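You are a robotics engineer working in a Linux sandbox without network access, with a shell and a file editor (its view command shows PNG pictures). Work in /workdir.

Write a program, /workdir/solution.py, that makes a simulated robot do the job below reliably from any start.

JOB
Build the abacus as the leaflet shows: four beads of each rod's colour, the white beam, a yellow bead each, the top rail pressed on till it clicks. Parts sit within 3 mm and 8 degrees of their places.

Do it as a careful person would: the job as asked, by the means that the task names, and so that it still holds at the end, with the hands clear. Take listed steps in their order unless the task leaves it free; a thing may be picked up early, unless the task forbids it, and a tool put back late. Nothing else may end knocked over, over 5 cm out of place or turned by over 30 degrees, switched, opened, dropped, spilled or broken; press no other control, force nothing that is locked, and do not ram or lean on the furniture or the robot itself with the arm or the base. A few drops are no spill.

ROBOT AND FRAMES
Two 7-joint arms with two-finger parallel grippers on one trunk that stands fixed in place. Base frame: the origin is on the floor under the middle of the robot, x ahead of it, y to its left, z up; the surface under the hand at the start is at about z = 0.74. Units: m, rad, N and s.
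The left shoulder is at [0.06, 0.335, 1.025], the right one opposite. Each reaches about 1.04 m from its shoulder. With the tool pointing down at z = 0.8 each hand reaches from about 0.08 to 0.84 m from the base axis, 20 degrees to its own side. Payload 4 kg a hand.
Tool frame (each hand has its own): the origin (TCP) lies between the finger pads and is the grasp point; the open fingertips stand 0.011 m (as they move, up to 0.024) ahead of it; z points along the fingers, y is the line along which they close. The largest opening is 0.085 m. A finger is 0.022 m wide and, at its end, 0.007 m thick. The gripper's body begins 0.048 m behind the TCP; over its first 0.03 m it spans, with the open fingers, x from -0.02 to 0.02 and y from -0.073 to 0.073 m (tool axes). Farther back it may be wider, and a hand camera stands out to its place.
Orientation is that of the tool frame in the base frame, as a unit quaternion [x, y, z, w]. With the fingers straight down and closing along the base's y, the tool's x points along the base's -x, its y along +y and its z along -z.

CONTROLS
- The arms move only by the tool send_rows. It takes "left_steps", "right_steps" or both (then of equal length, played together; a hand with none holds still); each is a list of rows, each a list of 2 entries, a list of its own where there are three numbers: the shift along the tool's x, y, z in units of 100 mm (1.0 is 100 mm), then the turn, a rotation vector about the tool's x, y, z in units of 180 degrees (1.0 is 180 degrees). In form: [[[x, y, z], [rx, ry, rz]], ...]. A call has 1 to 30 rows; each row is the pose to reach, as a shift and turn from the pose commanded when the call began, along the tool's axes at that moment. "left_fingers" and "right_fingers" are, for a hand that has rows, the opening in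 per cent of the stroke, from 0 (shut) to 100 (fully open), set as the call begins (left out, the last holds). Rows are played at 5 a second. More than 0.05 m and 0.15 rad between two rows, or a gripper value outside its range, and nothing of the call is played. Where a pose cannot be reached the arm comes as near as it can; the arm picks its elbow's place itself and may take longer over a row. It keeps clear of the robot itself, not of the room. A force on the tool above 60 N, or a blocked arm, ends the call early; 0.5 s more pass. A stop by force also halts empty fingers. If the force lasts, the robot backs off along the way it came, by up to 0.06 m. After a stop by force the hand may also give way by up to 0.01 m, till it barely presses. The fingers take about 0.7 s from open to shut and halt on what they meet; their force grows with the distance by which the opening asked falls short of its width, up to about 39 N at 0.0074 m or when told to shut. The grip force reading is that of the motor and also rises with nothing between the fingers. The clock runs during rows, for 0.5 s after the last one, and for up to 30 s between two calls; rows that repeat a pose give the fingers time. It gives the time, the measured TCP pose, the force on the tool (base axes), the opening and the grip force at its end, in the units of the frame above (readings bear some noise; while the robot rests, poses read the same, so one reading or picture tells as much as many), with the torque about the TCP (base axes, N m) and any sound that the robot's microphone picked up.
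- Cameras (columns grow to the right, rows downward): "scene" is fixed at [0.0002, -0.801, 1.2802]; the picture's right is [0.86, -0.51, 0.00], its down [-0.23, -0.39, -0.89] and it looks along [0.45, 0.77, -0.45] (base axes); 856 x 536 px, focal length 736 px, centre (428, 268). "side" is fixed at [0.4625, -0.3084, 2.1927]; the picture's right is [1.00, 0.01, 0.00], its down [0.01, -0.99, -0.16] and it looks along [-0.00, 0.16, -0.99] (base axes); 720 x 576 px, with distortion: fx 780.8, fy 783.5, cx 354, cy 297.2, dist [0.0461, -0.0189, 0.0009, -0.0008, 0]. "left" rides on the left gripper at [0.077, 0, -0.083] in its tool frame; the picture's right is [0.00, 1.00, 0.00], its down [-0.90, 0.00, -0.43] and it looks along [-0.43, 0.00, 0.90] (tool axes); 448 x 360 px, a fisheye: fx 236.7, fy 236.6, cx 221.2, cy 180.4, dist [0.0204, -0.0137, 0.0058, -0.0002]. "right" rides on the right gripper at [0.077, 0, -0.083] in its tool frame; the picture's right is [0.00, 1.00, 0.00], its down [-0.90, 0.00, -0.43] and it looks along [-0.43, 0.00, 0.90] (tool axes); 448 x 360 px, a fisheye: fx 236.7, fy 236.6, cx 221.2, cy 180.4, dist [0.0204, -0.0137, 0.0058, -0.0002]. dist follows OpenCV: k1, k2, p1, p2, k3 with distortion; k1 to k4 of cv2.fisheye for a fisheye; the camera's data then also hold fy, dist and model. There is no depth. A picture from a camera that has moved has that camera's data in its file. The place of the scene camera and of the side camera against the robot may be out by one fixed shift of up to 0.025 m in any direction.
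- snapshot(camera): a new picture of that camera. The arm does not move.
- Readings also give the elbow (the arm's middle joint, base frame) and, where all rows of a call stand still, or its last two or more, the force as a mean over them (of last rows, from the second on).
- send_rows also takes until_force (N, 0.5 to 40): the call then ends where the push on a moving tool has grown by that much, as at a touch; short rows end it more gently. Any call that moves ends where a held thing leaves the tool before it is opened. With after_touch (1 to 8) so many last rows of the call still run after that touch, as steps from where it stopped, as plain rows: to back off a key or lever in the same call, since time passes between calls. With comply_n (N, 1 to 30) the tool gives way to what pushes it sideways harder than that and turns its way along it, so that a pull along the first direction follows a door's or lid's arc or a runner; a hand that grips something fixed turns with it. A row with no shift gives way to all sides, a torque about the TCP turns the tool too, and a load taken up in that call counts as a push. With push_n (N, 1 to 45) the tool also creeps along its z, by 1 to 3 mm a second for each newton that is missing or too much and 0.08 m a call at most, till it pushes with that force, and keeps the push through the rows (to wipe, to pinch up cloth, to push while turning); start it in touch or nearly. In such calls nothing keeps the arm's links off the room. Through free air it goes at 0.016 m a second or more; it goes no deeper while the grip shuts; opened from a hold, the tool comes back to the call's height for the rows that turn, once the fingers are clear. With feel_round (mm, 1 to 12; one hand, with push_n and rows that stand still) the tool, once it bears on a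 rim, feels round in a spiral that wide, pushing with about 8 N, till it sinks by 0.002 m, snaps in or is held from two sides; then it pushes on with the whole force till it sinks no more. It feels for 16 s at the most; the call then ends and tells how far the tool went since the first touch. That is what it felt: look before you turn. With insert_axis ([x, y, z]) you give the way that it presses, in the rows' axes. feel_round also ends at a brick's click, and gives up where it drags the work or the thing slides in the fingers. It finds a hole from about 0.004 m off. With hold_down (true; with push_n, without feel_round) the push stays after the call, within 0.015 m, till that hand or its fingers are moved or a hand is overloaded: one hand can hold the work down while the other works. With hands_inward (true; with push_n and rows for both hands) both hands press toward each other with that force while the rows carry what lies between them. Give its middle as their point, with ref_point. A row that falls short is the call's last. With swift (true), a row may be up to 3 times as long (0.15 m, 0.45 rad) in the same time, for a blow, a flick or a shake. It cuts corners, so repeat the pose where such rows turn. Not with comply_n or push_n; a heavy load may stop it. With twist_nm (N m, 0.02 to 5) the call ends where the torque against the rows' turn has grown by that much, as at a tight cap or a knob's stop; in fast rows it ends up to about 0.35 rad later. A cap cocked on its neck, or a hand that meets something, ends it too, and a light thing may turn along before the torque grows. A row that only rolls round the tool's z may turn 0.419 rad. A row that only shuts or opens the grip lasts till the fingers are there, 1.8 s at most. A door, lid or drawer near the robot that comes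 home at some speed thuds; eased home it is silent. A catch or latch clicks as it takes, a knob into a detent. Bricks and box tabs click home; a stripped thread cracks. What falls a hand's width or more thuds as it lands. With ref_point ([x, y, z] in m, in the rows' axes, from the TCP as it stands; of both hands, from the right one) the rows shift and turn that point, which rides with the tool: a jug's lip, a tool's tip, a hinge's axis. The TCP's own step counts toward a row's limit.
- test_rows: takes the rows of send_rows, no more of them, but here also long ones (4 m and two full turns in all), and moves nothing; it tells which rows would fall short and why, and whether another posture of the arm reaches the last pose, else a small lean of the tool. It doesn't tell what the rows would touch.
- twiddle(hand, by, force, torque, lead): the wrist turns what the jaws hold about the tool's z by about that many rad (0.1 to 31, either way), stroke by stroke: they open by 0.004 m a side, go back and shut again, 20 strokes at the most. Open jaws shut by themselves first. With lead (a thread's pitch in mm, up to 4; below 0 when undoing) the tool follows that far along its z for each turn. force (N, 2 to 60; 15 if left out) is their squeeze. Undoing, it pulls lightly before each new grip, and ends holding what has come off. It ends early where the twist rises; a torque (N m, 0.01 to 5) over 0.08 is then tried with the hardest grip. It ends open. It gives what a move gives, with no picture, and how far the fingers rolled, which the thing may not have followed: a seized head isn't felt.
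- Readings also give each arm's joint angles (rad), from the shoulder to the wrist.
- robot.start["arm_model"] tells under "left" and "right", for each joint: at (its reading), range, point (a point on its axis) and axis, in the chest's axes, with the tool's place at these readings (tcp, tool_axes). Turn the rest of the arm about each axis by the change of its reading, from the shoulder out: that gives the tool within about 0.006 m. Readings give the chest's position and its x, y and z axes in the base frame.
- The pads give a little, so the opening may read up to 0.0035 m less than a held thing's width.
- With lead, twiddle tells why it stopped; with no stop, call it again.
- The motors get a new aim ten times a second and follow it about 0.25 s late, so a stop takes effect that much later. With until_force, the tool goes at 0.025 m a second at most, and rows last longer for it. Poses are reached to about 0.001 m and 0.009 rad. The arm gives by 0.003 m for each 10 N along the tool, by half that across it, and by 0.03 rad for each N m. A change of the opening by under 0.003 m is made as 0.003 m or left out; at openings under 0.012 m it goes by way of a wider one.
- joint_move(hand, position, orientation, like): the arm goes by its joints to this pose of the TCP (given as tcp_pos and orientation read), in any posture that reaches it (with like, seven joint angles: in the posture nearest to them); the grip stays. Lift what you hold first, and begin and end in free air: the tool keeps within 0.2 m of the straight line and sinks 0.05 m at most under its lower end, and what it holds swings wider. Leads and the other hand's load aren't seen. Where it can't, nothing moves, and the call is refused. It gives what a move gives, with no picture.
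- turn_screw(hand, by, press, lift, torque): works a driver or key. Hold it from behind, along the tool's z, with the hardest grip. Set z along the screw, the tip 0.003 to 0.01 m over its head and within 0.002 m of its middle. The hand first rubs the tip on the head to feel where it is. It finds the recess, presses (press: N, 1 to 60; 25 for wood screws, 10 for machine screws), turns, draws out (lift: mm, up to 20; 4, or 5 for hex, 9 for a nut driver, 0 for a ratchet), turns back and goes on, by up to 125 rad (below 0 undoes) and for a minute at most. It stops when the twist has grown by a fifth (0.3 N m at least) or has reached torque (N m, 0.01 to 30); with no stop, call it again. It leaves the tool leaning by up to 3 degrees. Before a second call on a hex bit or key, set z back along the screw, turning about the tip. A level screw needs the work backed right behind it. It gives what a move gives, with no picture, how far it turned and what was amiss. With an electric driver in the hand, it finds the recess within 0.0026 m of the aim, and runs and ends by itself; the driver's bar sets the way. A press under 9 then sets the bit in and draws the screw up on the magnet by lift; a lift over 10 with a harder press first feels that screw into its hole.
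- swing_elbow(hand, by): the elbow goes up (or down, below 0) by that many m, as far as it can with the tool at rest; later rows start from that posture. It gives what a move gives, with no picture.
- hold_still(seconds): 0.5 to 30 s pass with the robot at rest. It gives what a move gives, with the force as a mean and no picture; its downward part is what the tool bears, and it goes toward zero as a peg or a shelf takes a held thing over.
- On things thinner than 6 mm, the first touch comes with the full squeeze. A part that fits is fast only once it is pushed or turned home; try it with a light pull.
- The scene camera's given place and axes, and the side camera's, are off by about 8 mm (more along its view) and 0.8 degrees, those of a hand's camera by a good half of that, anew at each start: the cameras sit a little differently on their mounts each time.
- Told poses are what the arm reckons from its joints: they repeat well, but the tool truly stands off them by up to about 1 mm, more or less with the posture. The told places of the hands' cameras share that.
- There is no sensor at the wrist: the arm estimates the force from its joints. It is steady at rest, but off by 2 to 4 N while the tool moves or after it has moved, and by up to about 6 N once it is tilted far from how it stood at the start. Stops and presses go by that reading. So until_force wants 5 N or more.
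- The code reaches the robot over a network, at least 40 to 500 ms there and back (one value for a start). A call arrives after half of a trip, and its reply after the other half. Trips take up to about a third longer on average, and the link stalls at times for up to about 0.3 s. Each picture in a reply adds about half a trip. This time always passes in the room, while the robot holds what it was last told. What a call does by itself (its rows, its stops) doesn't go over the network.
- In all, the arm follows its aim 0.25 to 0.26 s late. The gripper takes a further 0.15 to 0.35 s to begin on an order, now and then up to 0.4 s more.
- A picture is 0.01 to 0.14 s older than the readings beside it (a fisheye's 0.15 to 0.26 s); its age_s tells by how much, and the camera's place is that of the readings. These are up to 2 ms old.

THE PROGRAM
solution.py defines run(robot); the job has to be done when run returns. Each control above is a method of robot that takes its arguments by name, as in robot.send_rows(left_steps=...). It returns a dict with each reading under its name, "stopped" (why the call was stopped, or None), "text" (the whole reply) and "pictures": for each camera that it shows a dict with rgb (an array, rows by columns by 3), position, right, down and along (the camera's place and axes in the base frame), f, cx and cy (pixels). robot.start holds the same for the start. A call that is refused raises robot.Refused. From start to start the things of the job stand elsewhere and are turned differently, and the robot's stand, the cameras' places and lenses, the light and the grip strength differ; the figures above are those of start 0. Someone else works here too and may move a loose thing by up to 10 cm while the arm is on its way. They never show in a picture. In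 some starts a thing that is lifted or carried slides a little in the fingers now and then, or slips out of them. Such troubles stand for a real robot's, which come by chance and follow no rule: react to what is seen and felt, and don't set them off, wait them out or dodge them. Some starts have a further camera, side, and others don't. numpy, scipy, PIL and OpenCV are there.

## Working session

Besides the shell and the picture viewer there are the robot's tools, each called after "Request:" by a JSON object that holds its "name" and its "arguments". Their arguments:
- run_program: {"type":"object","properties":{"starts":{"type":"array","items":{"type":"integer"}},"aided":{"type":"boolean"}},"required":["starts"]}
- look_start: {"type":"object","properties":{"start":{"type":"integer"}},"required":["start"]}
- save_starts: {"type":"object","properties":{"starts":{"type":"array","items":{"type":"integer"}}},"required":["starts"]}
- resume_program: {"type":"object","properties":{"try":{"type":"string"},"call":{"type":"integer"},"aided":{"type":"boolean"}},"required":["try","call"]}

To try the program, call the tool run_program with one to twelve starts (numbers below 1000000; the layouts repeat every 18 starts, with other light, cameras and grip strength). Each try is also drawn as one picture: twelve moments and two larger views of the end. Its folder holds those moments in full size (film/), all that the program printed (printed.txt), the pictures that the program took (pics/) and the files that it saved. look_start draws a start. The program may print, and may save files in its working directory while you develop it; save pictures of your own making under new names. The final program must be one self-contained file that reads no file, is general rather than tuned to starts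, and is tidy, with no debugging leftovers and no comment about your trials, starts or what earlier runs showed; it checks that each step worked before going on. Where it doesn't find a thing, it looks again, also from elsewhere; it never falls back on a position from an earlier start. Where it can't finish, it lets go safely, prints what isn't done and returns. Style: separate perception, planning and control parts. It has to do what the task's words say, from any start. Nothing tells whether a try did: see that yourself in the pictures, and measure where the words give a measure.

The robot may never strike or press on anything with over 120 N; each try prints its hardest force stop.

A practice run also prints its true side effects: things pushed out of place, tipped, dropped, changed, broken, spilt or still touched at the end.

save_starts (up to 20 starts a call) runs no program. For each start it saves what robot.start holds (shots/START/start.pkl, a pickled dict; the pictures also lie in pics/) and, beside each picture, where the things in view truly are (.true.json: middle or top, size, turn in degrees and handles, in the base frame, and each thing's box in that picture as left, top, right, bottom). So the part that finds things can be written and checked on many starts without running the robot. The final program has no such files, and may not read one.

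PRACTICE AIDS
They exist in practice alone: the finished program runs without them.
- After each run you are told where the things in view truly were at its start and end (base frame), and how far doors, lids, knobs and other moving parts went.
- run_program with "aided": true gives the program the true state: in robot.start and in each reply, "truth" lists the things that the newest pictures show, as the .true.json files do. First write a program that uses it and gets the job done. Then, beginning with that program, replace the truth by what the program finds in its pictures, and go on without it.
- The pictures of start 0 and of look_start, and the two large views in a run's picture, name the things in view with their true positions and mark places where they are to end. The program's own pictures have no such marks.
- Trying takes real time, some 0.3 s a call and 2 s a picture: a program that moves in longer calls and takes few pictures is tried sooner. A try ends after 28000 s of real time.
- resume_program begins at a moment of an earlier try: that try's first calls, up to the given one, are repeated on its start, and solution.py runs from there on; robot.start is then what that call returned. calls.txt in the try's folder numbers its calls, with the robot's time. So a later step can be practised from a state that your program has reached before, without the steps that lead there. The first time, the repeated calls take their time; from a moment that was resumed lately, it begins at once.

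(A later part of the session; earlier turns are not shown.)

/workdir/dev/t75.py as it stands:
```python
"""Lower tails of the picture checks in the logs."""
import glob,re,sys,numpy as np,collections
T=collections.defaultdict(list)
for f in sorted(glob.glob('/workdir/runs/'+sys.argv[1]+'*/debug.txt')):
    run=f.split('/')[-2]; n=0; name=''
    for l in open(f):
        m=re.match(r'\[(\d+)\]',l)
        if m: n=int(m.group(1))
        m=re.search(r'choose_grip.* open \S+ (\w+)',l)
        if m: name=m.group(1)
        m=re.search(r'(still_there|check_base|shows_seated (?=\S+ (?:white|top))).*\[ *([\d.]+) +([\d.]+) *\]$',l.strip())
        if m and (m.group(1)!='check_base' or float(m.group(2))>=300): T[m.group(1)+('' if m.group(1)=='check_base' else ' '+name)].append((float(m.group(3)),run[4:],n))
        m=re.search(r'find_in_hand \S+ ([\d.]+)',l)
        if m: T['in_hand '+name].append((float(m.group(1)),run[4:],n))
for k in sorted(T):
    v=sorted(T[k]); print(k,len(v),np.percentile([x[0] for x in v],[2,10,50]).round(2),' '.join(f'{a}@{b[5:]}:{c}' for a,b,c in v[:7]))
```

Request:
{"name": "run_program", "arguments": {"starts": [78,79,80,81,82,83,84,85,86,87,88,89]}}

```text
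start 78: the program ran to its end; ended at 841 s after 328 calls; force stops 0; side effects: none; picture: runs/031_start78/film.png
truly, at the start (base frame, m): abacus base middle [0.587, 0.036, 0.824], turned -19.0 degrees; red bead middle [0.708, 0.149, 0.751], turned -45.0 degrees; red bead middle [0.641, 0.424, 0.753], turned 82.0 degrees; red bead middle [0.41, 0.025, 0.749], turned -7.0 degrees; red bead middle [0.751, -0.261, 0.757], turned 36.0 degrees; yellow bead middle [0.776, 0.423, 0.754], turned 180.0 degrees; blue bead middle [0.645, 0.155, 0.752], turned 149.0 degrees; blue bead middle [0.663, 0.27, 0.757], turned 179.0 degrees; blue bead middle [0.583, 0.226, 0.757], turned -42.0 degrees; blue bead middle [0.513, -0.351, 0.757], turned -43.0 degrees; yellow bead middle [0.578, 0.434, 0.749], turned 61.0 degrees; green bead middle [0.612, -0.384, 0.757], turned 84.0 degrees; green bead middle [0.364, 0.364, 0.749], turned -123.0 degrees; green bead middle [0.616, -0.32, 0.757], turned 85.0 degrees; green bead middle [0.528, -0.197, 0.757], turned -123.0 degrees; yellow bead middle [0.386, -0.215, 0.749], turned 138.0 degrees
truly, at the end (base frame, m): abacus base middle [0.587, 0.036, 0.824], turned -19.0 degrees; red bead middle [0.545, 0.05, 0.829], turned 33.0 degrees; red bead middle [0.545, 0.051, 0.811], turned -1.0 degrees; red bead middle [0.545, 0.05, 0.775], turned 78.0 degrees; red bead middle [0.545, 0.051, 0.793], turned 18.0 degrees; yellow bead middle [0.63, 0.021, 0.875], turned 102.0 degrees; blue bead middle [0.587, 0.035, 0.829], turned 64.0 degrees; blue bead middle [0.587, 0.036, 0.793], turned 176.0 degrees; blue bead middle [0.587, 0.036, 0.775], turned -37.0 degrees; blue bead middle [0.587, 0.036, 0.811], turned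 -63.0 degrees; yellow bead middle [0.545, 0.05, 0.875], turned -48.0 degrees; green bead middle [0.63, 0.021, 0.793], turned 78.0 degrees; green bead middle [0.63, 0.021, 0.829], turned -143.0 degrees; green bead middle [0.63, 0.021, 0.775], turned 59.0 degrees; green bead middle [0.63, 0.021, 0.811], turned -133.0 degrees; yellow bead middle [0.587, 0.035, 0.875], turned 119.0 degrees
The abacus is built.

start 79: the program ran to its end; ended at 743 s after 345 calls; force stops 0; side effects: none; picture: runs/031_start79/film.png
truly, at the start (base frame, m): abacus base middle [0.56, -0.026, 0.824], turned 174.0 degrees; red bead middle [0.76, 0.101, 0.751], turned 165.0 degrees; red bead middle [0.788, 0.261, 0.757], turned -5.0 degrees; red bead middle [0.622, 0.106, 0.753], turned 165.0 degrees; red bead middle [0.573, -0.178, 0.757], turned 3.0 degrees; yellow bead middle [0.658, 0.19, 0.757], turned 16.0 degrees; blue bead middle [0.824, 0.37, 0.753], turned -63.0 degrees; blue bead middle [0.657, 0.358, 0.757], turned 81.0 degrees; blue bead middle [0.53, 0.25, 0.757], turned -29.0 degrees; blue bead middle [0.584, -0.324, 0.757], turned -128.0 degrees; yellow bead middle [0.444, 0.243, 0.749], turned -98.0 degrees; green bead middle [0.829, -0.32, 0.753], turned 102.0 degrees; green bead middle [0.43, 0.144, 0.749], turned 79.0 degrees; green bead middle [0.638, -0.203, 0.757], turned -134.0 degrees; green bead middle [0.422, -0.26, 0.749], turned 137.0 degrees; yellow bead middle [0.512, -0.185, 0.754], turned 142.0 degrees
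truly, at the end (base frame, m): abacus base middle [0.561, -0.025, 0.824], turned 173.0 degrees; red bead middle [0.605, -0.03, 0.811], turned -141.0 degrees; red bead middle [0.605, -0.031, 0.793], turned -6.0 degrees; red bead middle [0.605, -0.03, 0.829], turned 28.0 degrees; red bead middle [0.606, -0.03, 0.775], turned 0.0 degrees; yellow bead middle [0.605, -0.03, 0.875], turned 14.0 degrees; blue bead middle [0.561, -0.025, 0.829], turned -104.0 degrees; blue bead middle [0.561, -0.025, 0.775], turned 77.0 degrees; blue bead middle [0.56, -0.025, 0.811], turned 47.0 degrees; blue bead middle [0.561, -0.025, 0.793], turned -134.0 degrees; yellow bead middle [0.561, -0.025, 0.875], turned -105.0 degrees; green bead middle [0.516, -0.019, 0.829], turned 83.0 degrees; green bead middle [0.516, -0.019, 0.793], turned 76.0 degrees; green bead middle [0.516, -0.019, 0.775], turned -141.0 degrees; green bead middle [0.516, -0.019, 0.811], turned 142.0 degrees; yellow bead middle [0.517, -0.019, 0.875], turned 139.0 degrees
blue bead 3: it slipped out of the left hand.
The abacus is built.

start 80: the program ran to its end; ended at 717 s after 319 calls; force stops 0; side effects: none; picture: runs/031_start80/film.png
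truly, at the start (base frame, m): abacus base middle [0.547, 0.037, 0.824], turned 33.0 degrees; red bead middle [0.781, 0.378, 0.752], turned -46.0 degrees; red bead middle [0.643, 0.171, 0.757], turned -125.0 degrees; red bead middle [0.6, 0.436, 0.749], turned 167.0 degrees; red bead middle [0.736, -0.085, 0.749], turned -109.0 degrees; yellow bead middle [0.57, 0.272, 0.757], turned -170.0 degrees; blue bead middle [0.704, 0.267, 0.757], turned 116.0 degrees; blue bead middle [0.641, 0.3, 0.757], turned -120.0 degrees; blue bead middle [0.375, 0.17, 0.749], turned -92.0 degrees; blue bead middle [0.389, -0.322, 0.749], turned 36.0 degrees; yellow bead middle [0.476, 0.276, 0.757], turned 24.0 degrees; green bead middle [0.582, -0.245, 0.757], turned -90.0 degrees; green bead middle [0.363, 0.402, 0.749], turned 90.0 degrees; green bead middle [0.584, -0.387, 0.752], turned -70.0 degrees; green bead middle [0.515, -0.193, 0.757], turned 56.0 degrees; yellow bead middle [0.415, -0.153, 0.749], turned 104.0 degrees
truly, at the end (base frame, m): abacus base middle [0.547, 0.037, 0.824], turned 33.0 degrees; red bead middle [0.51, 0.013, 0.829], turned -9.0 degrees; red bead middle [0.509, 0.013, 0.775], turned -44.0 degrees; red bead middle [0.509, 0.013, 0.793], turned 115.0 degrees; red bead middle [0.509, 0.012, 0.811], turned -143.0 degrees; yellow bead middle [0.547, 0.037, 0.875], turned -137.0 degrees; blue bead middle [0.548, 0.037, 0.793], turned 115.0 degrees; blue bead middle [0.547, 0.037, 0.775], turned -108.0 degrees; blue bead middle [0.548, 0.037, 0.811], turned -74.0 degrees; blue bead middle [0.547, 0.037, 0.829], turned 68.0 degrees; yellow bead middle [0.585, 0.062, 0.875], turned 27.0 degrees; green bead middle [0.585, 0.062, 0.793], turned -86.0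 degrees; green bead middle [0.585, 0.062, 0.811], turned 130.0 degrees; green bead middle [0.585, 0.062, 0.829], turned 56.0 degrees; green bead middle [0.586, 0.062, 0.775], turned 57.0 degrees; yellow bead middle [0.509, 0.013, 0.875], turned 107.0 degrees
The abacus is built.

start 81: the program ran to its end; ended at 727 s after 335 calls; force stops 0; side effects: none; picture: runs/031_start81/film.png
truly, at the start (base frame, m): abacus base middle [0.64, 0.026, 0.824], turned 145.0 degrees; red bead middle [0.783, 0.269, 0.757], turned -29.0 degrees; red bead middle [0.631, 0.402, 0.757], turned -35.0 degrees; red bead middle [0.651, 0.211, 0.757], turned -90.0 degrees; red bead middle [0.636, -0.134, 0.757], turned 118.0 degrees; yellow bead middle [0.791, 0.366, 0.757], turned -134.0 degrees; blue bead middle [0.678, 0.303, 0.757], turned -35.0 degrees; blue bead middle [0.74, 0.202, 0.757], turned 160.0 degrees; blue bead middle [0.472, 0.301, 0.749], turned -62.0 degrees; blue bead middle [0.388, -0.151, 0.749], turned 9.0 degrees; yellow bead middle [0.598, 0.269, 0.757], turned 59.0 degrees; green bead middle [0.64, -0.206, 0.757], turned -79.0 degrees; green bead middle [0.561, 0.17, 0.757], turned -94.0 degrees; green bead middle [0.623, -0.313, 0.757], turned -47.0 degrees; green bead middle [0.473, -0.18, 0.749], turned 142.0 degrees; yellow bead middle [0.54, -0.284, 0.757], turned 92.0 degrees
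truly, at the end (base frame, m): abacus base middle [0.64, 0.024, 0.824], turned 146.0 degrees; red bead middle [0.678, -0.001, 0.793], turned -31.0 degrees; red bead middle [0.677, -0.001, 0.811], turned -44.0 degrees; red bead middle [0.678, -0.001, 0.775], turned -51.0 degrees; red bead middle [0.678, -0.001, 0.829], turned 107.0 degrees; yellow bead middle [0.678, -0.001, 0.875], turned -167.0 degrees; blue bead middle [0.641, 0.024, 0.775], turned -71.0 degrees; blue bead middle [0.641, 0.024, 0.811], turned -166.0 degrees; blue bead middle [0.641, 0.024, 0.793], turned -66.0 degrees; blue bead middle [0.64, 0.024, 0.829], turned -11.0 degrees; yellow bead middle [0.641, 0.024, 0.875], turned 51.0 degrees; green bead middle [0.603, 0.049, 0.811], turned -84.0 degrees; green bead middle [0.603, 0.049, 0.775], turned -106.0 degrees; green bead middle [0.603, 0.049, 0.793], turned -73.0 degrees; green bead middle [0.603, 0.05, 0.829], turned 138.0 degrees; yellow bead middle [0.604, 0.049, 0.875], turned 58.0 degrees
blue bead 3: it does not show between the fingers.
The abacus is built.

start 82: the program ran to its end; ended at 709 s after 317 calls; force stops 0; side effects: none; picture: runs/031_start82/film.png
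truly, at the start (base frame, m): abacus base middle [0.527, 0.061, 0.824], turned -67.0 degrees; red bead middle [0.678, 0.38, 0.757], turned -41.0 degrees; red bead middle [0.576, 0.464, 0.757], turned 6.0 degrees; red bead middle [0.597, 0.3, 0.757], turned 7.0 degrees; red bead middle [0.585, -0.122, 0.757], turned -90.0 degrees; yellow bead middle [0.748, 0.393, 0.757], turned 18.0 degrees; blue bead middle [0.604, 0.216, 0.753], turned -7.0 degrees; blue bead middle [0.567, 0.354, 0.757], turned 87.0 degrees; blue bead middle [0.349, 0.332, 0.749], turned -58.0 degrees; blue bead middle [0.476, -0.25, 0.757], turned 139.0 degrees; yellow bead middle [0.389, 0.236, 0.749], turned -164.0 degrees; green bead middle [0.582, -0.195, 0.757], turned -90.0 degrees; green bead middle [0.526, 0.496, 0.749], turned -86.0 degrees; green bead middle [0.599, -0.25, 0.757], turned 93.0 degrees; green bead middle [0.481, -0.132, 0.757], turned -40.0 degrees; yellow bead middle [0.347, -0.25, 0.749], turned 76.0 degrees
truly, at the end (base frame, m): abacus base middle [0.527, 0.061, 0.824], turned -67.0 degrees; red bead middle [0.509, 0.102, 0.793], turned -50.0 degrees; red bead middle [0.509, 0.102, 0.811], turned -1.0 degrees; red bead middle [0.509, 0.102, 0.775], turned 17.0 degrees; red bead middle [0.509, 0.102, 0.829], turned 24.0 degrees; yellow bead middle [0.509, 0.102, 0.875], turned -48.0 degrees; blue bead middle [0.527, 0.06, 0.811], turned 20.0 degrees; blue bead middle [0.527, 0.061, 0.775], turned 19.0 degrees; blue bead middle [0.527, 0.06, 0.829], turned -104.0 degrees; blue bead middle [0.527, 0.06, 0.793], turned -96.0 degrees; yellow bead middle [0.527, 0.061, 0.875], turned -155.0 degrees; green bead middle [0.545, 0.019, 0.793], turned -76.0 degrees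; green bead middle [0.545, 0.02, 0.829], turned 120.0 degrees; green bead middle [0.545, 0.019, 0.811], turned 158.0 degrees; green bead middle [0.545, 0.019, 0.775], turned 71.0 degrees; yellow bead middle [0.544, 0.019, 0.875], turned -171.0 degrees
The abacus is built.

start 83: the program ran to its end; ended at 931 s after 384 calls; force stops 0; side effects: none; picture: runs/031_start83/film.png
truly, at the start (base frame, m): abacus base middle [0.627, 0.041, 0.824], turned -17.0 degrees; red bead middle [0.838, 0.321, 0.75], turned 137.0 degrees; red bead middle [0.708, 0.476, 0.752], turned 64.0 degrees; red bead middle [0.793, 0.418, 0.757], turned -22.0 degrees; red bead middle [0.618, -0.106, 0.757], turned 127.0 degrees; yellow bead middle [0.705, 0.225, 0.757], turned -74.0 degrees; blue bead middle [0.677, 0.407, 0.757], turned 18.0 degrees; blue bead middle [0.62, 0.273, 0.757], turned 87.0 degrees; blue bead middle [0.374, 0.376, 0.749], turned -89.0 degrees; blue bead middle [0.426, -0.186, 0.749], turned -127.0 degrees; yellow bead middle [0.559, 0.48, 0.751], turned -118.0 degrees; green bead middle [0.61, -0.195, 0.757], turned -95.0 degrees; green bead middle [0.51, 0.305, 0.753], turned 11.0 degrees; green bead middle [0.621, -0.274, 0.757], turned 84.0 degrees; green bead middle [0.531, -0.18, 0.757], turned -108.0 degrees; yellow bead middle [0.561, -0.306, 0.757], turned 21.0 degrees
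truly, at the end (base frame, m): abacus base middle [0.627, 0.041, 0.824], turned -17.0 degrees; red bead middle [0.585, 0.054, 0.829], turned 123.0 degrees; red bead middle [0.584, 0.054, 0.811], turned -42.0 degrees; red bead middle [0.584, 0.054, 0.793], turned -39.0 degrees; red bead middle [0.584, 0.054, 0.775], turned 114.0 degrees; yellow bead middle [0.584, 0.055, 0.875], turned -91.0 degrees; blue bead middle [0.627, 0.042, 0.793], turned 17.0 degrees; blue bead middle [0.628, 0.042, 0.775], turned 93.0 degrees; blue bead middle [0.627, 0.042, 0.811], turned -79.0 degrees; blue bead middle [0.628, 0.041, 0.829], turned -144.0 degrees; yellow bead middle [0.628, 0.042, 0.875], turned -73.0 degrees; green bead middle [0.671, 0.029, 0.793], turned -88.0 degrees; green bead middle [0.671, 0.029, 0.829], turned -161.0 degrees; green bead middle [0.671, 0.028, 0.775], turned 100.0 degrees; green bead middle [0.671, 0.028, 0.811], turned -99.0 degrees; yellow bead middle [0.671, 0.029, 0.875], turned 20.0 degrees
top rail: it slipped out of the right hand.
top rail: it slipped out of the left hand.
The abacus is built.

start 84: the program ran to its end; ended at 784 s after 322 calls; force stops 0; side effects: none; picture: runs/031_start84/film.png
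truly, at the start (base frame, m): abacus base middle [0.53, -0.077, 0.824], turned 165.0 degrees; red bead middle [0.756, 0.321, 0.757], turned -35.0 degrees; red bead middle [0.635, 0.341, 0.757], turned 56.0 degrees; red bead middle [0.587, 0.14, 0.757], turned -64.0 degrees; red bead middle [0.585, -0.222, 0.757], turned -90.0 degrees; yellow bead middle [0.571, 0.265, 0.757], turned -11.0 degrees; blue bead middle [0.696, 0.174, 0.757], turned 16.0 degrees; blue bead middle [0.648, 0.105, 0.752], turned 90.0 degrees; blue bead middle [0.502, 0.351, 0.757], turned 0.0 degrees; blue bead middle [0.506, -0.265, 0.757], turned -136.0 degrees; yellow bead middle [0.384, 0.156, 0.749], turned -109.0 degrees; green bead middle [0.582, -0.295, 0.757], turned -90.0 degrees; green bead middle [0.481, 0.146, 0.757], turned 176.0 degrees; green bead middle [0.604, -0.446, 0.749], turned 20.0 degrees; green bead middle [0.331, -0.241, 0.749], turned 161.0 degrees; yellow bead middle [0.419, -0.227, 0.749], turned 76.0 degrees
truly, at the end (base frame, m): abacus base middle [0.53, -0.077, 0.824], turned 165.0 degrees; red bead middle [0.573, -0.089, 0.829], turned -38.0 degrees; red bead middle [0.573, -0.089, 0.793], turned 37.0 degrees; red bead middle [0.573, -0.089, 0.811], turned -66.0 degrees; red bead middle [0.573, -0.089, 0.775], turned -106.0 degrees; yellow bead middle [0.53, -0.077, 0.875], turned -26.0 degrees; blue bead middle [0.53, -0.077, 0.811], turned 18.0 degrees; blue bead middle [0.53, -0.077, 0.829], turned 164.0 degrees; blue bead middle [0.53, -0.077, 0.793], turned -17.0 degrees; blue bead middle [0.53, -0.076, 0.775], turned -152.0 degrees; yellow bead middle [0.487, -0.065, 0.875], turned -110.0 degrees; green bead middle [0.486, -0.065, 0.775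], turned -109.0 degrees; green bead middle [0.486, -0.065, 0.793], turned 152.0 degrees; green bead middle [0.486, -0.065, 0.811], turned 98.0 degrees; green bead middle [0.486, -0.065, 0.829], turned 141.0 degrees; yellow bead middle [0.573, -0.089, 0.875], turned 75.0 degrees
The abacus is built.

start 85: the program ran to its end; ended at 757 s after 313 calls; force stops 0; side effects: none; picture: runs/031_start85/film.png
truly, at the start (base frame, m): abacus base middle [0.652, 0.079, 0.824], turned 69.0 degrees; red bead middle [0.602, 0.322, 0.757], turned 71.0 degrees; red bead middle [0.627, 0.391, 0.757], turned -21.0 degrees; red bead middle [0.741, 0.337, 0.757], turned -169.0 degrees; red bead middle [0.585, -0.122, 0.757], turned -90.0 degrees; yellow bead middle [0.622, 0.458, 0.757], turned -179.0 degrees; blue bead middle [0.745, 0.417, 0.757], turned -149.0 degrees; blue bead middle [0.736, 0.23, 0.757], turned -161.0 degrees; blue bead middle [0.365, 0.348, 0.749], turned -15.0 degrees; blue bead middle [0.344, -0.173, 0.749], turned 158.0 degrees; yellow bead middle [0.499, 0.254, 0.757], turned 10.0 degrees; green bead middle [0.582, -0.195, 0.757], turned -90.0 degrees; green bead middle [0.419, 0.264, 0.749], turned 129.0 degrees; green bead middle [0.584, -0.281, 0.757], turned -90.0 degrees; green bead middle [0.46, -0.118, 0.753], turned 41.0 degrees; yellow bead middle [0.487, -0.294, 0.757], turned 158.0 degrees
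truly, at the end (base frame, m): abacus base middle [0.652, 0.079, 0.824], turned 69.0 degrees; red bead middle [0.636, 0.037, 0.775], turned 51.0 degrees; red bead middle [0.636, 0.037, 0.811], turned -73.0 degrees; red bead middle [0.636, 0.037, 0.793], turned 150.0 degrees; red bead middle [0.636, 0.036, 0.829], turned -80.0 degrees; yellow bead middle [0.652, 0.079, 0.875], turned 145.0 degrees; blue bead middle [0.652, 0.079, 0.775], turned 171.0 degrees; blue bead middle [0.652, 0.079, 0.793], turned 172.0 degrees; blue bead middle [0.653, 0.078, 0.811], turned -125.0 degrees; blue bead middle [0.652, 0.079, 0.829], turned 14.0 degrees; yellow bead middle [0.636, 0.037, 0.875], turned -87.0 degrees; green bead middle [0.669, 0.121, 0.811], turned -21.0 degrees; green bead middle [0.669, 0.12, 0.775], turned -115.0 degrees; green bead middle [0.669, 0.121, 0.829], turned -78.0 degrees; green bead middle [0.669, 0.12, 0.793], turned 90.0 degrees; yellow bead middle [0.668, 0.121, 0.875], turned -73.0 degrees
The abacus is built.

start 86: the program ran to its end; ended at 675 s after 321 calls; force stops 0; side effects: none; picture: runs/031_start86/film.png
truly, at the start (base frame, m): abacus base middle [0.595, -0.027, 0.824], turned -24.0 degrees; red bead middle [0.778, 0.136, 0.757], turned 148.0 degrees; red bead middle [0.638, 0.343, 0.757], turned 160.0 degrees; red bead middle [0.723, 0.374, 0.753], turned -128.0 degrees; red bead middle [0.65, -0.166, 0.753], turned -149.0 degrees; yellow bead middle [0.761, 0.294, 0.757], turned -74.0 degrees; blue bead middle [0.695, 0.155, 0.757], turned -6.0 degrees; blue bead middle [0.6, 0.095, 0.749], turned -4.0 degrees; blue bead middle [0.432, 0.128, 0.749], turned -41.0 degrees; blue bead middle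 [0.374, -0.351, 0.749], turned 49.0 degrees; yellow bead middle [0.475, 0.211, 0.749], turned 66.0 degrees; green bead middle [0.632, -0.314, 0.757], turned -21.0 degrees; green bead middle [0.544, 0.336, 0.757], turned -55.0 degrees; green bead middle [0.632, -0.422, 0.757], turned 135.0 degrees; green bead middle [0.467, -0.287, 0.749], turned 105.0 degrees; yellow bead middle [0.572, -0.316, 0.757], turned -5.0 degrees
truly, at the end (base frame, m): abacus base middle [0.595, -0.027, 0.824], turned -24.0 degrees; red bead middle [0.554, -0.008, 0.793], turned 152.0 degrees; red bead middle [0.554, -0.008, 0.775], turned -146.0 degrees; red bead middle [0.554, -0.008, 0.811], turned 143.0 degrees; red bead middle [0.554, -0.008, 0.829], turned -89.0 degrees; yellow bead middle [0.636, -0.045, 0.875], turned -97.0 degrees; blue bead middle [0.595, -0.026, 0.775], turned -29.0 degrees; blue bead middle [0.595, -0.027, 0.811], turned -108.0 degrees; blue bead middle [0.595, -0.027, 0.793], turned -31.0 degrees; blue bead middle [0.595, -0.027, 0.829], turned 28.0 degrees; yellow bead middle [0.554, -0.009, 0.875], turned 42.0 degrees; green bead middle [0.637, -0.045, 0.793], turned -18.0 degrees; green bead middle [0.637, -0.045, 0.829], turned -77.0 degrees; green bead middle [0.636, -0.045, 0.775], turned 141.0 degrees; green bead middle [0.636, -0.044, 0.811], turned 107.0 degrees; yellow bead middle [0.595, -0.027, 0.875], turned -30.0 degrees
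The abacus is built.

start 87: the program ran to its end; ended at 685 s after 322 calls; force stops 0; side effects: none; picture: runs/031_start87/film.png
truly, at the start (base frame, m): abacus base middle [0.54, 0.07, 0.824], turned 54.0 degrees; red bead middle [0.762, 0.445, 0.757], turned 132.0 degrees; red bead middle [0.611, 0.419, 0.757], turned 164.0 degrees; red bead middle [0.614, 0.223, 0.757], turned 54.0 degrees; red bead middle [0.712, -0.126, 0.757], turned 178.0 degrees; yellow bead middle [0.67, 0.445, 0.757], turned 30.0 degrees; blue bead middle [0.681, 0.321, 0.757], turned -22.0 degrees; blue bead middle [0.605, 0.345, 0.757], turned -90.0 degrees; blue bead middle [0.403, 0.346, 0.749], turned -152.0 degrees; blue bead middle [0.408, -0.122, 0.749], turned -57.0 degrees; yellow bead middle [0.539, 0.493, 0.749], turned 180.0 degrees; green bead middle [0.791, -0.199, 0.749], turned -22.0 degrees; green bead middle [0.316, 0.378, 0.749], turned 69.0 degrees; green bead middle [0.598, -0.338, 0.752], turned 85.0 degrees; green bead middle [0.513, -0.196, 0.757], turned -102.0 degrees; yellow bead middle [0.495, -0.289, 0.757], turned -40.0 degrees
truly, at the end (base frame, m): abacus base middle [0.54, 0.07, 0.824], turned 54.0 degrees; red bead middle [0.514, 0.034, 0.829], turned 124.0 degrees; red bead middle [0.514, 0.034, 0.793], turned -158.0 degrees; red bead middle [0.514, 0.034, 0.811], turned 60.0 degrees; red bead middle [0.514, 0.034, 0.775], turned -95.0 degrees; yellow bead middle [0.54, 0.071, 0.875], turned 70.0 degrees; blue bead middle [0.541, 0.071, 0.793], turned -29.0 degrees; blue bead middle [0.54, 0.07, 0.775], turned -97.0 degrees; blue bead middle [0.54, 0.071, 0.829], turned -116.0 degrees; blue bead middle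 [0.541, 0.07, 0.811], turned 1.0 degrees; yellow bead middle [0.566, 0.107, 0.875], turned 143.0 degrees; green bead middle [0.566, 0.107, 0.829], turned 31.0 degrees; green bead middle [0.567, 0.106, 0.811], turned 120.0 degrees; green bead middle [0.567, 0.106, 0.793], turned -154.0 degrees; green bead middle [0.567, 0.106, 0.775], turned -38.0 degrees; yellow bead middle [0.514, 0.034, 0.875], turned -31.0 degrees
The abacus is built.

start 88: the program ran to its end; ended at 764 s after 329 calls; force stops 0; side effects: none; picture: runs/031_start88/film.png
truly, at the start (base frame, m): abacus base middle [0.546, -0.101, 0.824], turned 31.0 degrees; red bead middle [0.72, 0.324, 0.753], turned -77.0 degrees; red bead middle [0.588, 0.287, 0.757], turned -141.0 degrees; red bead middle [0.573, 0.053, 0.752], turned -84.0 degrees; red bead middle [0.6, -0.268, 0.757], turned 24.0 degrees; yellow bead middle [0.654, 0.281, 0.757], turned 114.0 degrees; blue bead middle [0.705, 0.211, 0.757], turned -29.0 degrees; blue bead middle [0.767, 0.219, 0.757], turned -14.0 degrees; blue bead middle [0.355, 0.301, 0.749], turned 116.0 degrees; blue bead middle [0.533, -0.262, 0.757], turned 13.0 degrees; yellow bead middle [0.541, 0.162, 0.757], turned -48.0 degrees; green bead middle [0.725, -0.406, 0.757], turned -26.0 degrees; green bead middle [0.381, 0.195, 0.749], turned 55.0 degrees; green bead middle [0.584, -0.431, 0.757], turned -90.0 degrees; green bead middle [0.354, -0.344, 0.749], turned -124.0 degrees; yellow bead middle [0.505, -0.473, 0.757], turned -102.0 degrees
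truly, at the end (base frame, m): abacus base middle [0.546, -0.101, 0.824], turned 31.0 degrees; red bead middle [0.507, -0.124, 0.829], turned -138.0 degrees; red bead middle [0.507, -0.124, 0.793], turned -129.0 degrees; red bead middle [0.507, -0.124, 0.811], turned -126.0 degrees; red bead middle [0.507, -0.124, 0.775], turned 52.0 degrees; yellow bead middle [0.546, -0.1, 0.875], turned 144.0 degrees; blue bead middle [0.546, -0.1, 0.793], turned -13.0 degrees; blue bead middle [0.546, -0.1, 0.811], turned -28.0 degrees; blue bead middle [0.546, -0.101, 0.829], turned -23.0 degrees; blue bead middle [0.546, -0.1, 0.775], turned 38.0 degrees; yellow bead middle [0.584, -0.078, 0.875], turned -49.0 degrees; green bead middle [0.585, -0.078, 0.775], turned 8.0 degrees; green bead middle [0.584, -0.078, 0.811], turned 83.0 degrees; green bead middle [0.584, -0.078, 0.793], turned -90.0 degrees; green bead middle [0.585, -0.078, 0.829], turned -98.0 degrees; yellow bead middle [0.507, -0.123, 0.875], turned -102.0 degrees
The abacus is built.

start 89: the program ran to its end; ended at 766 s after 347 calls; force stops 0; side effects: none; picture: runs/031_start89/film.png
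truly, at the start (base frame, m): abacus base middle [0.585, 0.026, 0.824], turned -5.0 degrees; red bead middle [0.563, 0.354, 0.757], turned 156.0 degrees; red bead middle [0.635, 0.361, 0.757], turned -42.0 degrees; red bead middle [0.59, 0.199, 0.757], turned -86.0 degrees; red bead middle [0.602, -0.158, 0.757], turned 116.0 degrees; yellow bead middle [0.741, 0.404, 0.757], turned 29.0 degrees; blue bead middle [0.642, 0.274, 0.757], turned 177.0 degrees; blue bead middle [0.575, 0.278, 0.757], turned -3.0 degrees; blue bead middle [0.369, 0.324, 0.749], turned -157.0 degrees; blue bead middle [0.485, -0.225, 0.757], turned -67.0 degrees; yellow bead middle [0.428, 0.298, 0.749], turned 25.0 degrees; green bead middle [0.587, -0.229, 0.757], turned -10.0 degrees; green bead middle [0.406, 0.188, 0.749], turned 77.0 degrees; green bead middle [0.584, -0.348, 0.757], turned -22.0 degrees; green bead middle [0.511, -0.167, 0.757], turned -90.0 degrees; yellow bead middle [0.374, -0.186, 0.749], turned -155.0 degrees
truly, at the end (base frame, m): abacus base middle [0.585, 0.026, 0.824], turned -5.0 degrees; red bead middle [0.54, 0.03, 0.793], turned 150.0 degrees; red bead middle [0.54, 0.03, 0.811], turned -45.0 degrees; red bead middle [0.539, 0.03, 0.829], turned -101.0 degrees; red bead middle [0.54, 0.03, 0.775], turned 104.0 degrees; yellow bead middle [0.54, 0.031, 0.875], turned 25.0 degrees; blue bead middle [0.585, 0.026, 0.775], turned 168.0 degrees; blue bead middle [0.585, 0.026, 0.793], turned 0.0 degrees; blue bead middle [0.585, 0.027, 0.829], turned -125.0 degrees; blue bead middle [0.585, 0.026, 0.811], turned -129.0 degrees; yellow bead middle [0.585, 0.027, 0.875], turned 21.0 degrees; green bead middle [0.629, 0.023, 0.811], turned -15.0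 degrees; green bead middle [0.63, 0.023, 0.775], turned 83.0 degrees; green bead middle [0.63, 0.023, 0.793], turned -28.0 degrees; green bead middle [0.63, 0.022, 0.829], turned -162.0 degrees; yellow bead middle [0.629, 0.023, 0.875], turned -162.0 degrees
green bead 4: stopped in row 6 (right hand): the held thing left the tool; the commanded pose is now the measured one.
green bead 4: it slipped out of the right hand.
green bead 4: it does not show in its seat.
The abacus is built.
```

```bash
cd /workdir && python dev/t90.py 031 2>&1 | cut -c1-220 | tail -40; python dev/t92.py 031 2>&1 | cut -c1-220 | tail -30
```

```text
0.094 0.268 031_start87 267 right [0.432, 0.0931, 0.952]
0.095 0.282 031_start85 242 right [0.5583, 0.1151, 0.9534]
0.095 0.229 031_start88 174 left [0.5436, -0.103, 0.8634]
0.095 0.229 031_start88 175 left [0.5436, -0.1031, 0.8636]
0.095 0.279 031_start85 311 right [0.558, 0.1142, 0.953]
0.095 0.207 031_start88 108 left [0.4988, -0.1261, 0.9573]
0.097 0.270 031_start82 105 right [0.5083, 0.1006, 0.953]
0.098 0.273 031_start82 101 right [0.5085, 0.1007, 0.9535]
0.098 0.250 031_start85 182 left [0.4363, -0.1176, 0.9533]
0.102 0.223 031_start88 216 right [0.382, 0.1405, 0.9521]
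0.106 0.290 031_start88 45 left [0.5452, -0.1008, 0.9412]
0.107 0.235 031_start88 218 right [0.3832, 0.1374, 0.8249]
0.107 0.258 031_start88 222 right [0.3825, 0.1376, 0.765]
by chain
0.069 0.201 031_start85 152 left [0.3434, -0.1729, 0.9512]
0.093 0.205 031_start88 112 left [0.4985, -0.1258, 0.9553]
0.084 0.206 031_start88 111 left [0.4985, -0.1261, 0.8857]
0.085 0.206 031_start88 110 left [0.4985, -0.1261, 0.8858]
0.095 0.207 031_start88 108 left [0.4988, -0.1261, 0.9573]
0.075 0.211 031_start81 172 left [0.3883, -0.1527, 0.9531]
0.083 0.213 031_start85 159 left [0.3439, -0.1714, 0.8248]
0.083 0.213 031_start85 154 left [0.3449, -0.171, 0.8247]
0.092 0.220 031_start81 179 left [0.3864, -0.1525, 0.8253]
0.092 0.221 031_start81 174 left [0.3876, -0.1522, 0.8243]
0.102 0.223 031_start88 216 right [0.382, 0.1405, 0.9521]
0.023 0.224 031_start83 357 left [0.5246, -0.1499, 0.9811]
0.021 0.224 031_start83 355 left [0.5246, -0.1499, 0.9806]
0.023 0.224 031_start83 358 right [0.4602, -0.1401, 0.9696]
0.070 0.225 031_start88 172 left [0.5409, -0.1038, 0.9582]
0.071 0.227 031_start88 176 left [0.5434, -0.1032, 0.9549]
0.095 0.229 031_start88 175 left [0.5436, -0.1031, 0.8636]
0.095 0.229 031_start88 174 left [0.5436, -0.103, 0.8634]
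0.072 0.235 031_start87 309 right [0.4626, 0.124, 0.955]
0.107 0.235 031_start88 223 right [0.3825, 0.1375, 0.8254]
0.107 0.235 031_start88 218 right [0.3832, 0.1374, 0.8249]
0.083 0.238 031_start85 158 left [0.3443, -0.1718, 0.7652]
0.083 0.238 031_start85 156 left [0.3441, -0.1717, 0.7646]
0.069 0.238 031_start87 320 right [0.4571, 0.1222, 0.9545]
0.070 0.241 031_start87 153 right [0.458, 0.1218, 0.9524]
odd forces
trunk
   0.082 031_start85 184 left [0.4222, -0.1176, 0.8209]
   0.083 031_start79 254 right [0.5028, -0.0174, 0.8778]
   0.102 031_start83 360 right [0.4201, -0.3532, 1.0591]
   0.12 031_start78 3 right [0.4881, -0.2393, 1.0602]
   0.12 031_start80 5 left [0.4194, 0.3294, 0.9997]
back
   0.099 031_start80 100 left [0.7822, 0.3795, 0.7682]
   0.105 031_start79 248 right [0.8243, -0.3245, 0.7699]
   0.112 031_start82 255 left [0.7464, 0.3925, 0.7726]
   0.112 031_start87 230 right [0.7823, -0.1991, 0.8274]
   0.117 031_start88 155 left [0.7636, 0.2176, 0.7739]
elbow
   0.135 031_start83 277 left [0.5601, 0.4839, 0.7684]
   0.163 031_start79 179 left [0.7964, 0.3858, 0.9607]
   0.178 031_start81 1 left [0.4988, 0.2164, 1.0599]
   0.178 031_start88 179 left [0.4198, 0.3597, 1.0607]
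   0.18 031_start86 79 left [0.724, 0.3963, 0.8266]
base
   0.01 031_start79 99 right [0.6222, 0.0776, 0.8271]
   0.012 031_start78 48 left [0.4108, 0.0251, 0.9413]
   0.012 031_start80 47 left [0.6419, 0.1726, 0.9418]
   0.014 031_start81 48 left [0.6457, 0.2247, 0.9436]
   0.014 031_start82 47 left [0.5969, 0.2996, 0.9415]
other
   0.02 031_start83 355 left [0.5246, -0.1499, 0.9806]
   0.066 031_start85 160 left [0.6503, 0.0808, 0.9546]
   0.069 031_start87 322 right [0.4206, -0.3609, 1.0603]
   0.07 031_start88 174 left [0.5436, -0.103, 0.8634]
   0.074 031_start81 180 left [0.6391, 0.0234, 0.9559]
```

```bash
cd /workdir && python dev/t75.py '031' 2>&1 | cut -c1-200 | tail -30; cat dev/dev.py; cat dev/brief.py
```

```text
check_base 524 [0.58 0.73 0.9 ] 0.28@81:142 0.29@81:144 0.31@84:195 0.34@81:158 0.39@81:51 0.4@89:220 0.48@88:121
in_hand beam 12 [0.9  0.92 0.97] 0.9@89:271 0.92@78:246 0.93@81:259 0.94@84:247 0.97@82:243 0.97@85:237 0.97@88:255
in_hand blue 49 [0.78 0.79 0.85] 0.77@79:122 0.78@78:121 0.78@79:173 0.79@82:118 0.79@84:169 0.79@89:165 0.8@78:168
in_hand green 48 [0.74 0.78 0.82] 0.73@79:222 0.74@78:230 0.75@89:211 0.77@89:196 0.77@89:256 0.78@87:232 0.79@78:214
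in_hand rail 14 [0.7  0.72 0.82] 0.7@79:334 0.71@83:354 0.73@86:310 0.74@87:310 0.75@84:310 0.78@78:312 0.79@88:318
in_hand red 50 [0.75 0.78 0.83] 0.71@83:90 0.75@84:103 0.76@79:73 0.77@79:88 0.78@81:88 0.78@83:105 0.78@87:103
in_hand yellow 36 [0.81 0.82 0.87] 0.81@83:282 0.81@89:321 0.82@82:275 0.82@83:298 0.82@85:269 0.83@79:285 0.83@86:294
shows_seated  beam 12 [0.24 0.48 0.84] 0.17@86:251 0.48@79:274 0.48@83:256 0.51@89:277 0.52@80:249 0.75@84:253 0.93@82:249
shows_seated  rail 12 [0.54 0.57 0.8 ] 0.54@88:328 0.56@83:383 0.67@82:316 0.72@80:318 0.73@89:346 0.78@85:312 0.82@87:321
still_there beam 12 [0.94 0.96 1.  ] 0.94@89:267 0.96@81:255 0.97@85:233 0.98@88:251 0.99@78:242 0.99@79:264 1.0@80:239
still_there blue 50 [0.59 0.8  0.9 ] 0.02@81:146 0.6@79:184 0.74@88:139 0.75@80:114 0.79@79:118 0.8@79:135 0.8@89:129
still_there green 49 [0.75 0.8  0.9 ] 0.74@83:229 0.75@87:210 0.77@87:228 0.79@78:226 0.79@82:223 0.8@80:208 0.85@88:236
still_there rail 15 [0.47 0.52 0.7 ] 0.45@83:346 0.52@83:328 0.52@83:356 0.55@78:307 0.64@80:303 0.65@84:306 0.69@85:296
still_there red 48 [0.73 0.77 0.87] 0.7@89:99 0.73@83:101 0.74@78:102 0.74@79:69 0.76@87:99 0.77@78:85 0.77@80:99
still_there yellow 36 [0.7  0.77 0.9 ] 0.68@78:259 0.71@79:281 0.73@78:291 0.76@83:263 0.78@81:272 0.79@88:283 0.82@86:290


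# ---- development only ----
import pickle, time, traceback
np.set_printoptions(precision=3, suppress=True, linewidth=200)
LOG = []; DBG = open('debug.txt', 'w'); _print = print
def dbg(*a): _print(*a, file=DBG, flush=True)
def print(*a): _print(*a); dbg('##', *a)
class Recorder:
    def __init__(s, robot): s.robot, s.start, s.Refused, s.n = robot, robot.start, robot.Refused, 0; LOG.append(('start', {}, robot.start))
    def __getattr__(s, name):
        def call(**kw):
            r = getattr(s.robot, name)(**kw); s.n += 1; LOG.append((name, kw, r))
            if name != 'snapshot':
                h = kw.get('hand') or ('left' if 'left_steps' in kw else 'right')
                dbg(f'[{s.n}]', name, h, len(kw.get(h + '_steps', ())), {k: v for k, v in kw.items() if k.endswith(('fingers', 'force', '_n'))}, 't', r['clock'], r[h + '_tcp_pos'], 'q', np.round(r[h + '_joint angles'], 2).tolist(), 'ey', r[h + '_elbow'][1], 'w', r[h + '_width'], 'F', r[h + '_force'],
                    [l[:90] for l in r['text'].split('\n') if not l.startswith(('left', 'right', 'chest', 'clock', 'stops so'))])
            else:
                dbg(f'[{s.n}] snap', kw['camera']); sc = BUILDER[0].scene
                if sc.base: STATES[s.n] = dict(dots=sc.dots, wall=sc.wall.pose, base=sc.base.pose, leaflet=sc.leaflet and sc.leaflet.pose, built=len(sc.built), boards=[b.pose for b in sc.boards], loose=[(b.name, b.pose) for b in sc.loose], mounts={h.name: h.mount.pose for h in BUILDER[0].hands}, holds={h.name: (h.held, h.hold) for h in BUILDER[0].hands})
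            return r
        return call
def _pose(p): return f'{(p[:3, 3] / MM).round(1)} yaw {yaw_of(p) / DEG:.1f} tilt {tilt_of(p) / DEG:.1f}'
def _after(owner, name, say):
    old = getattr(owner, name) if not isinstance(owner, dict) else owner[name]
    def new(*a, **k):
        t = time.process_time(); r = old(*a, **k); dbg('   ', name, f'{time.process_time() - t:.1f}s', say(r, *a)); return r
    if isinstance(owner, dict): owner[name] = new
    else: setattr(owner, name, new)
_after(Scene, 'take_stock', lambda r, s, v: ''.join(f'\n      {b.name} {_pose(b.pose)}' for b in s.standing + [s.wall] + s.boards + s.loose))
_after(Scene, 'calibrate', lambda r, s, v: [((m.pose[:3, 3] / MM).round(1), (rotvec(m.pose[:3, :3]) / DEG).round(2)) for m in {id(x.mount): x.mount for x in v}.values()])
_after(Scene, 'check_base', lambda r, s, v, o=(): f'{r} {_pose(s.base.pose)} {np.round(match(s.base, [v], list(o) + s.standing[1:]), 2)}')
_after(Scene, 'review', lambda r, s, v, p, *a: f'n={len(s.loose)} ' + '; '.join(f'{b.name} {_pose(b.pose)}' for b in s.loose if flat_distance(b.place, p) < 0.02))
_after(Scene, 'shows_seated', lambda r, s, st, v: f'{st.title} {r} {np.round(bead_shows(part(st.name, s.base.pose @ st.seat), v, [s.base] + s.loose) if is_bead(st.name) else match(part(st.name, s.base.pose @ st.seat), [v], [s.base]), 2)}')
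_after(globals(), 'find_in_hand', lambda r, b, v, o: f'{r:.2f} {(apply(inverse(v[0].hand.pose), b.place) / MM).round(1)} axis {(v[0].hand.pose[:3, :3].T @ b.pose[:3, 2] / DEG).round(1)[:2]} {_pose(b.pose)}')
_after(Builder, 'choose_grip', lambda g, *a: f'{g.hand.name} cost {g.cost:.2f} open {g.opening:.3f} {g.body.name} {_pose(g.body.pose)} yaw/lean {np.round(np.hstack(yaw_and_lean(g.tool)) / DEG)} hold {(inverse(g.tool) @ g.body.pose)[:3, 3].round(4) / MM} {((inverse(g.tool) @ g.body.pose)[:2, 2] / DEG).round()}')
_after(Builder, 'line_up', lambda p, *a: p and f'cost {p.cost:.2f} lift {p.lift / MM:.0f} yaw/lean {np.round(np.hstack(yaw_and_lean(p.tool)) / DEG)}')
_after(Scene, 'still_there', lambda r, s, b, v: f'{r} {_pose(b.pose)} {np.round(match(b, [v], s.obstacles(b)), 2)}')
_after(Planner, 'resting', lambda p, *a: p is not None and _pose(p))
BUILDER = []; STATES = {}; _init = Builder.__init__
def _new_init(self, robot): _init(self, robot); BUILDER.append(self)
Builder.__init__ = _new_init
_run = run
def run(robot):
    try: _run(Recorder(robot))
    except Exception: dbg(traceback.format_exc()); raise
    finally:
        for _, _, r in LOG[1:]:
            for p in r.get('pictures', {}).values(): p['rgb'] = None
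        pickle.dump(LOG, open('log.pkl', 'wb')); pickle.dump(STATES, open('states.pkl', 'wb'))
_after(Scene, 'search', lambda r, s, v, p, *a: f'n={len(s.loose)} ' + '; '.join(f'{b.name} {_pose(b.pose)}' for b in s.loose if flat_distance(b.place, p) < 0.25))
_after(Planner, 'handover', lambda p, *a: p and f'{p.cost:.2f} {_pose(p.offer)} taking {_pose(p.taking)}')
_after(globals(), 'holes_show', lambda r, b, f, v, o: f'{f} {r:.2f}')
_after(Planner, 'dragging', lambda g, *a: g and f'{g.hand.name} {g.cost:.2f} {_pose(g.body.pose)} {np.round(np.hstack(yaw_and_lean(g.tool)) / DEG)} {g.shift}')
import sys,re,glob
f=glob.glob(f'/workdir/runs/{sys.argv[1]}*/debug.txt')[0]; pat=sys.argv[2] if len(sys.argv)>2 else r'##|swing|False|shows_seated|resting'
n=''
for l in open(f):
    m=re.match(r'\[(\d+)\]',l)
    if m: n=m.group(1)
    if re.search(pat,l): print((l if m else f'({n})'+l[2:] if l.startswith('  ') else f'({n}) '+l).rstrip()[:int(sys.argv[3]) if len(sys.argv)>3 else 200])
```

```bash
cd /workdir && python dev/brief.py 031_start81 'check_base|##' 170 | head -70
```

```text
(49)  check_base 0.1s True [640.   24.5 740. ] yaw 145.2 tilt 0.1 [638.01   0.75]
(51)  check_base 0.0s True [640.   24.5 740. ] yaw 145.2 tilt 0.1 [334.1    0.39]
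(57)  check_base 0.1s True [640.5  23.  740.3] yaw 145.4 tilt 0.0 [569.19   0.94]
(63)  check_base 0.1s True [639.9  23.7 740. ] yaw 145.3 tilt 0.1 [922.29   0.96]
(65)  check_base 0.1s True [639.9  23.7 740. ] yaw 145.3 tilt 0.1 [766.33   0.83]
(67)  check_base 0.0s True [639.9  23.7 740. ] yaw 145.3 tilt 0.1 [212.21   0.47]
(73)  check_base 0.1s True [640.6  23.7 740.1] yaw 145.4 tilt 0.0 [555.07   0.92]
(78)  check_base 0.1s True [639.7  22.9 740. ] yaw 145.8 tilt 0.1 [891.95   0.97]
(80)  check_base 0.0s True [639.7  22.9 740. ] yaw 145.8 tilt 0.1 [243.69   0.74]
(82)  check_base 0.0s True [639.7  22.9 740. ] yaw 145.8 tilt 0.1 [0. 0.]
(88)  check_base 0.1s True [640.1  22.5 740. ] yaw 145.9 tilt 0.0 [549.88   0.9 ]
(93)  check_base 0.1s True [639.6  22.5 740. ] yaw 145.8 tilt 0.1 [840.69   0.97]
(96)  check_base 0.1s True [639.6  22.5 740. ] yaw 145.8 tilt 0.1 [1089.61    0.92]
(98)  check_base 0.0s True [639.6  22.5 740. ] yaw 145.8 tilt 0.1 [633.49   0.63]
(104)  check_base 0.1s True [640.2  24.1 740.2] yaw 146.0 tilt 0.0 [333.81   0.98]
(109)  check_base 0.1s True [639.5  23.7 739.9] yaw 145.9 tilt 0.0 [683.93   0.96]
(112)  check_base 0.1s True [639.5  23.7 739.9] yaw 145.9 tilt 0.0 [744.4    0.87]
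(114)  check_base 0.0s True [639.5  23.7 739.9] yaw 145.9 tilt 0.0 [307.38   0.61]
(120)  check_base 0.1s True [639.4  22.6 740.1] yaw 145.9 tilt 0.0 [691.89   0.92]
(125)  check_base 0.1s True [639.3  23.  739.9] yaw 145.8 tilt 0.0 [863.87   0.93]
(127)  check_base 0.0s True [639.3  23.  739.9] yaw 145.8 tilt 0.0 [56.62  0.82]
(129)  check_base 0.0s True [639.3  23.  739.9] yaw 145.8 tilt 0.0 [0. 0.]
(135)  check_base 0.1s True [640.   22.4 740.1] yaw 145.8 tilt 0.0 [672.01   0.92]
(140)  check_base 0.1s True [638.3  23.9 739.8] yaw 145.9 tilt 0.1 [830.96   0.87]
(142)  check_base 0.1s True [638.3  23.9 739.8] yaw 145.9 tilt 0.1 [971.01   0.28]
(144)  check_base 0.0s True [638.3  23.9 739.8] yaw 145.9 tilt 0.1 [568.19   0.29]
(156) ## blue bead 3: it does not show between the fingers.
(158)  check_base 0.1s True [638.3  23.9 739.8] yaw 145.9 tilt 0.1 [449.02   0.34]
(160)  check_base 0.0s True [638.3  23.9 739.8] yaw 145.9 tilt 0.1 [98.14  0.04]
(166)  check_base 0.1s True [640.   22.6 740.1] yaw 145.9 tilt 0.0 [571.68   0.89]
(171)  check_base 0.1s True [639.5  23.1 739.8] yaw 145.8 tilt 0.1 [774.94   0.94]
(173)  check_base 0.0s True [639.5  23.1 739.8] yaw 145.8 tilt 0.1 [169.72   0.94]
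(175)  check_base 0.0s True [639.5  23.1 739.8] yaw 145.8 tilt 0.1 [0. 0.]
(181)  check_base 0.1s True [639.6  22.7 740.1] yaw 145.9 tilt 0.0 [641.76   0.9 ]
(186)  check_base 0.1s True [639.4  22.4 740. ] yaw 145.9 tilt 0.1 [733.05   0.94]
(188)  check_base 0.1s True [639.4  22.4 740. ] yaw 145.9 tilt 0.1 [533.27   0.89]
(190)  check_base 0.0s True [639.4  22.4 740. ] yaw 145.9 tilt 0.1 [760.83   0.77]
(196)  check_base 0.1s True [640.1  22.5 740.2] yaw 145.9 tilt 0.0 [719.67   0.9 ]
(201)  check_base 0.1s True [639.5  23.1 739.7] yaw 145.8 tilt 0.0 [872.01   0.96]
(206)  check_base 0.0s True [639.5  23.1 739.7] yaw 145.8 tilt 0.0 [163.94   0.92]
(208)  check_base 0.0s True [639.5  23.1 739.7] yaw 145.8 tilt 0.0 [0. 0.]
(214)  check_base 0.1s True [640.3  24.5 740.3] yaw 145.9 tilt 0.1 [693.41   0.87]
(219)  check_base 0.1s True [640.   23.7 739.8] yaw 145.9 tilt 0.1 [803.7    0.96]
(221)  check_base 0.1s True [640.   23.7 739.8] yaw 145.9 tilt 0.1 [384.33   0.93]
(223)  check_base 0.0s True [640.   23.7 739.8] yaw 145.9 tilt 0.1 [119.55   0.86]
(229)  check_base 0.1s True [639.9  24.6 740.3] yaw 145.9 tilt 0.1 [682.29   0.88]
(234)  check_base 0.1s True [639.8  23.9 739.6] yaw 145.9 tilt 0.1 [754.57   0.96]
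(236)  check_base 0.1s True [639.8  23.9 739.6] yaw 145.9 tilt 0.1 [318.65   0.96]
(238)  check_base 0.0s True [639.8  23.9 739.6] yaw 145.9 tilt 0.1 [82.3   0.85]
(244)  check_base 0.1s True [640.4  24.1 740.2] yaw 145.9 tilt 0.0 [665.09   0.88]
(249)  check_base 0.1s True [639.9  23.9 739.6] yaw 145.8 tilt 0.1 [741.68   0.96]
(251)  check_base 0.1s True [639.9  23.9 739.6] yaw 145.8 tilt 0.1 [123.81   0.92]
(253)  check_base 0.0s True [639.9  23.9 739.6] yaw 145.8 tilt 0.1 [14.15  0.14]
(259)  check_base 0.1s True [639.9  23.6 740. ] yaw 145.8 tilt 0.1 [458.97   0.95]
(265)  check_base 0.1s True [640.2  23.6 739.9] yaw 145.9 tilt 0.1 [407.1    0.97]
(268)  check_base 0.1s True [640.2  23.6 739.9] yaw 145.9 tilt 0.1 [236.59   0.62]
(270)  check_base 0.0s True [640.2  23.6 739.9] yaw 145.9 tilt 0.1 [68.99  0.14]
(276)  check_base 0.1s True [640.8  21.9 740.1] yaw 145.9 tilt 0.0 [384.27   0.96]
(282)  check_base 0.1s True [639.7  22.7 739.9] yaw 145.8 tilt 0.1 [361.57   0.97]
(284)  check_base 0.1s True [639.7  22.7 739.9] yaw 145.8 tilt 0.1 [310.9    0.76]
(286)  check_base 0.0s True [639.7  22.7 739.9] yaw 145.8 tilt 0.1 [182.56   0.41]
(292)  check_base 0.1s True [640.1  23.1 740.1] yaw 145.9 tilt 0.1 [491.34   0.94]
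(297)  check_base 0.1s True [639.7  22.8 739.9] yaw 145.8 tilt 0.1 [383.65   0.97]
(300)  check_base 0.0s True [639.7  22.8 739.9] yaw 145.8 tilt 0.1 [145.     0.93]
(302)  check_base 0.0s True [639.7  22.8 739.9] yaw 145.8 tilt 0.1 [0. 0.]
(308)  check_base 0.1s True [640.2  24.2 740.3] yaw 145.9 tilt 0.0 [531.62   0.89]
(313)  check_base 0.1s True [640.1  23.8 739.8] yaw 145.8 tilt 0.1 [458.53   0.94]
(315)  check_base 0.0s True [640.1  23.8 739.8] yaw 145.8 tilt 0.1 [75.4   0.97]
(317)  check_base 0.0s True [640.1  23.8 739.8] yaw 145.8 tilt 0.1 [37.94  0.95]
(324)  check_base 0.1s True [640.4  24.3 740.2] yaw 145.9 tilt 0.1 [499.22   0.92]
```

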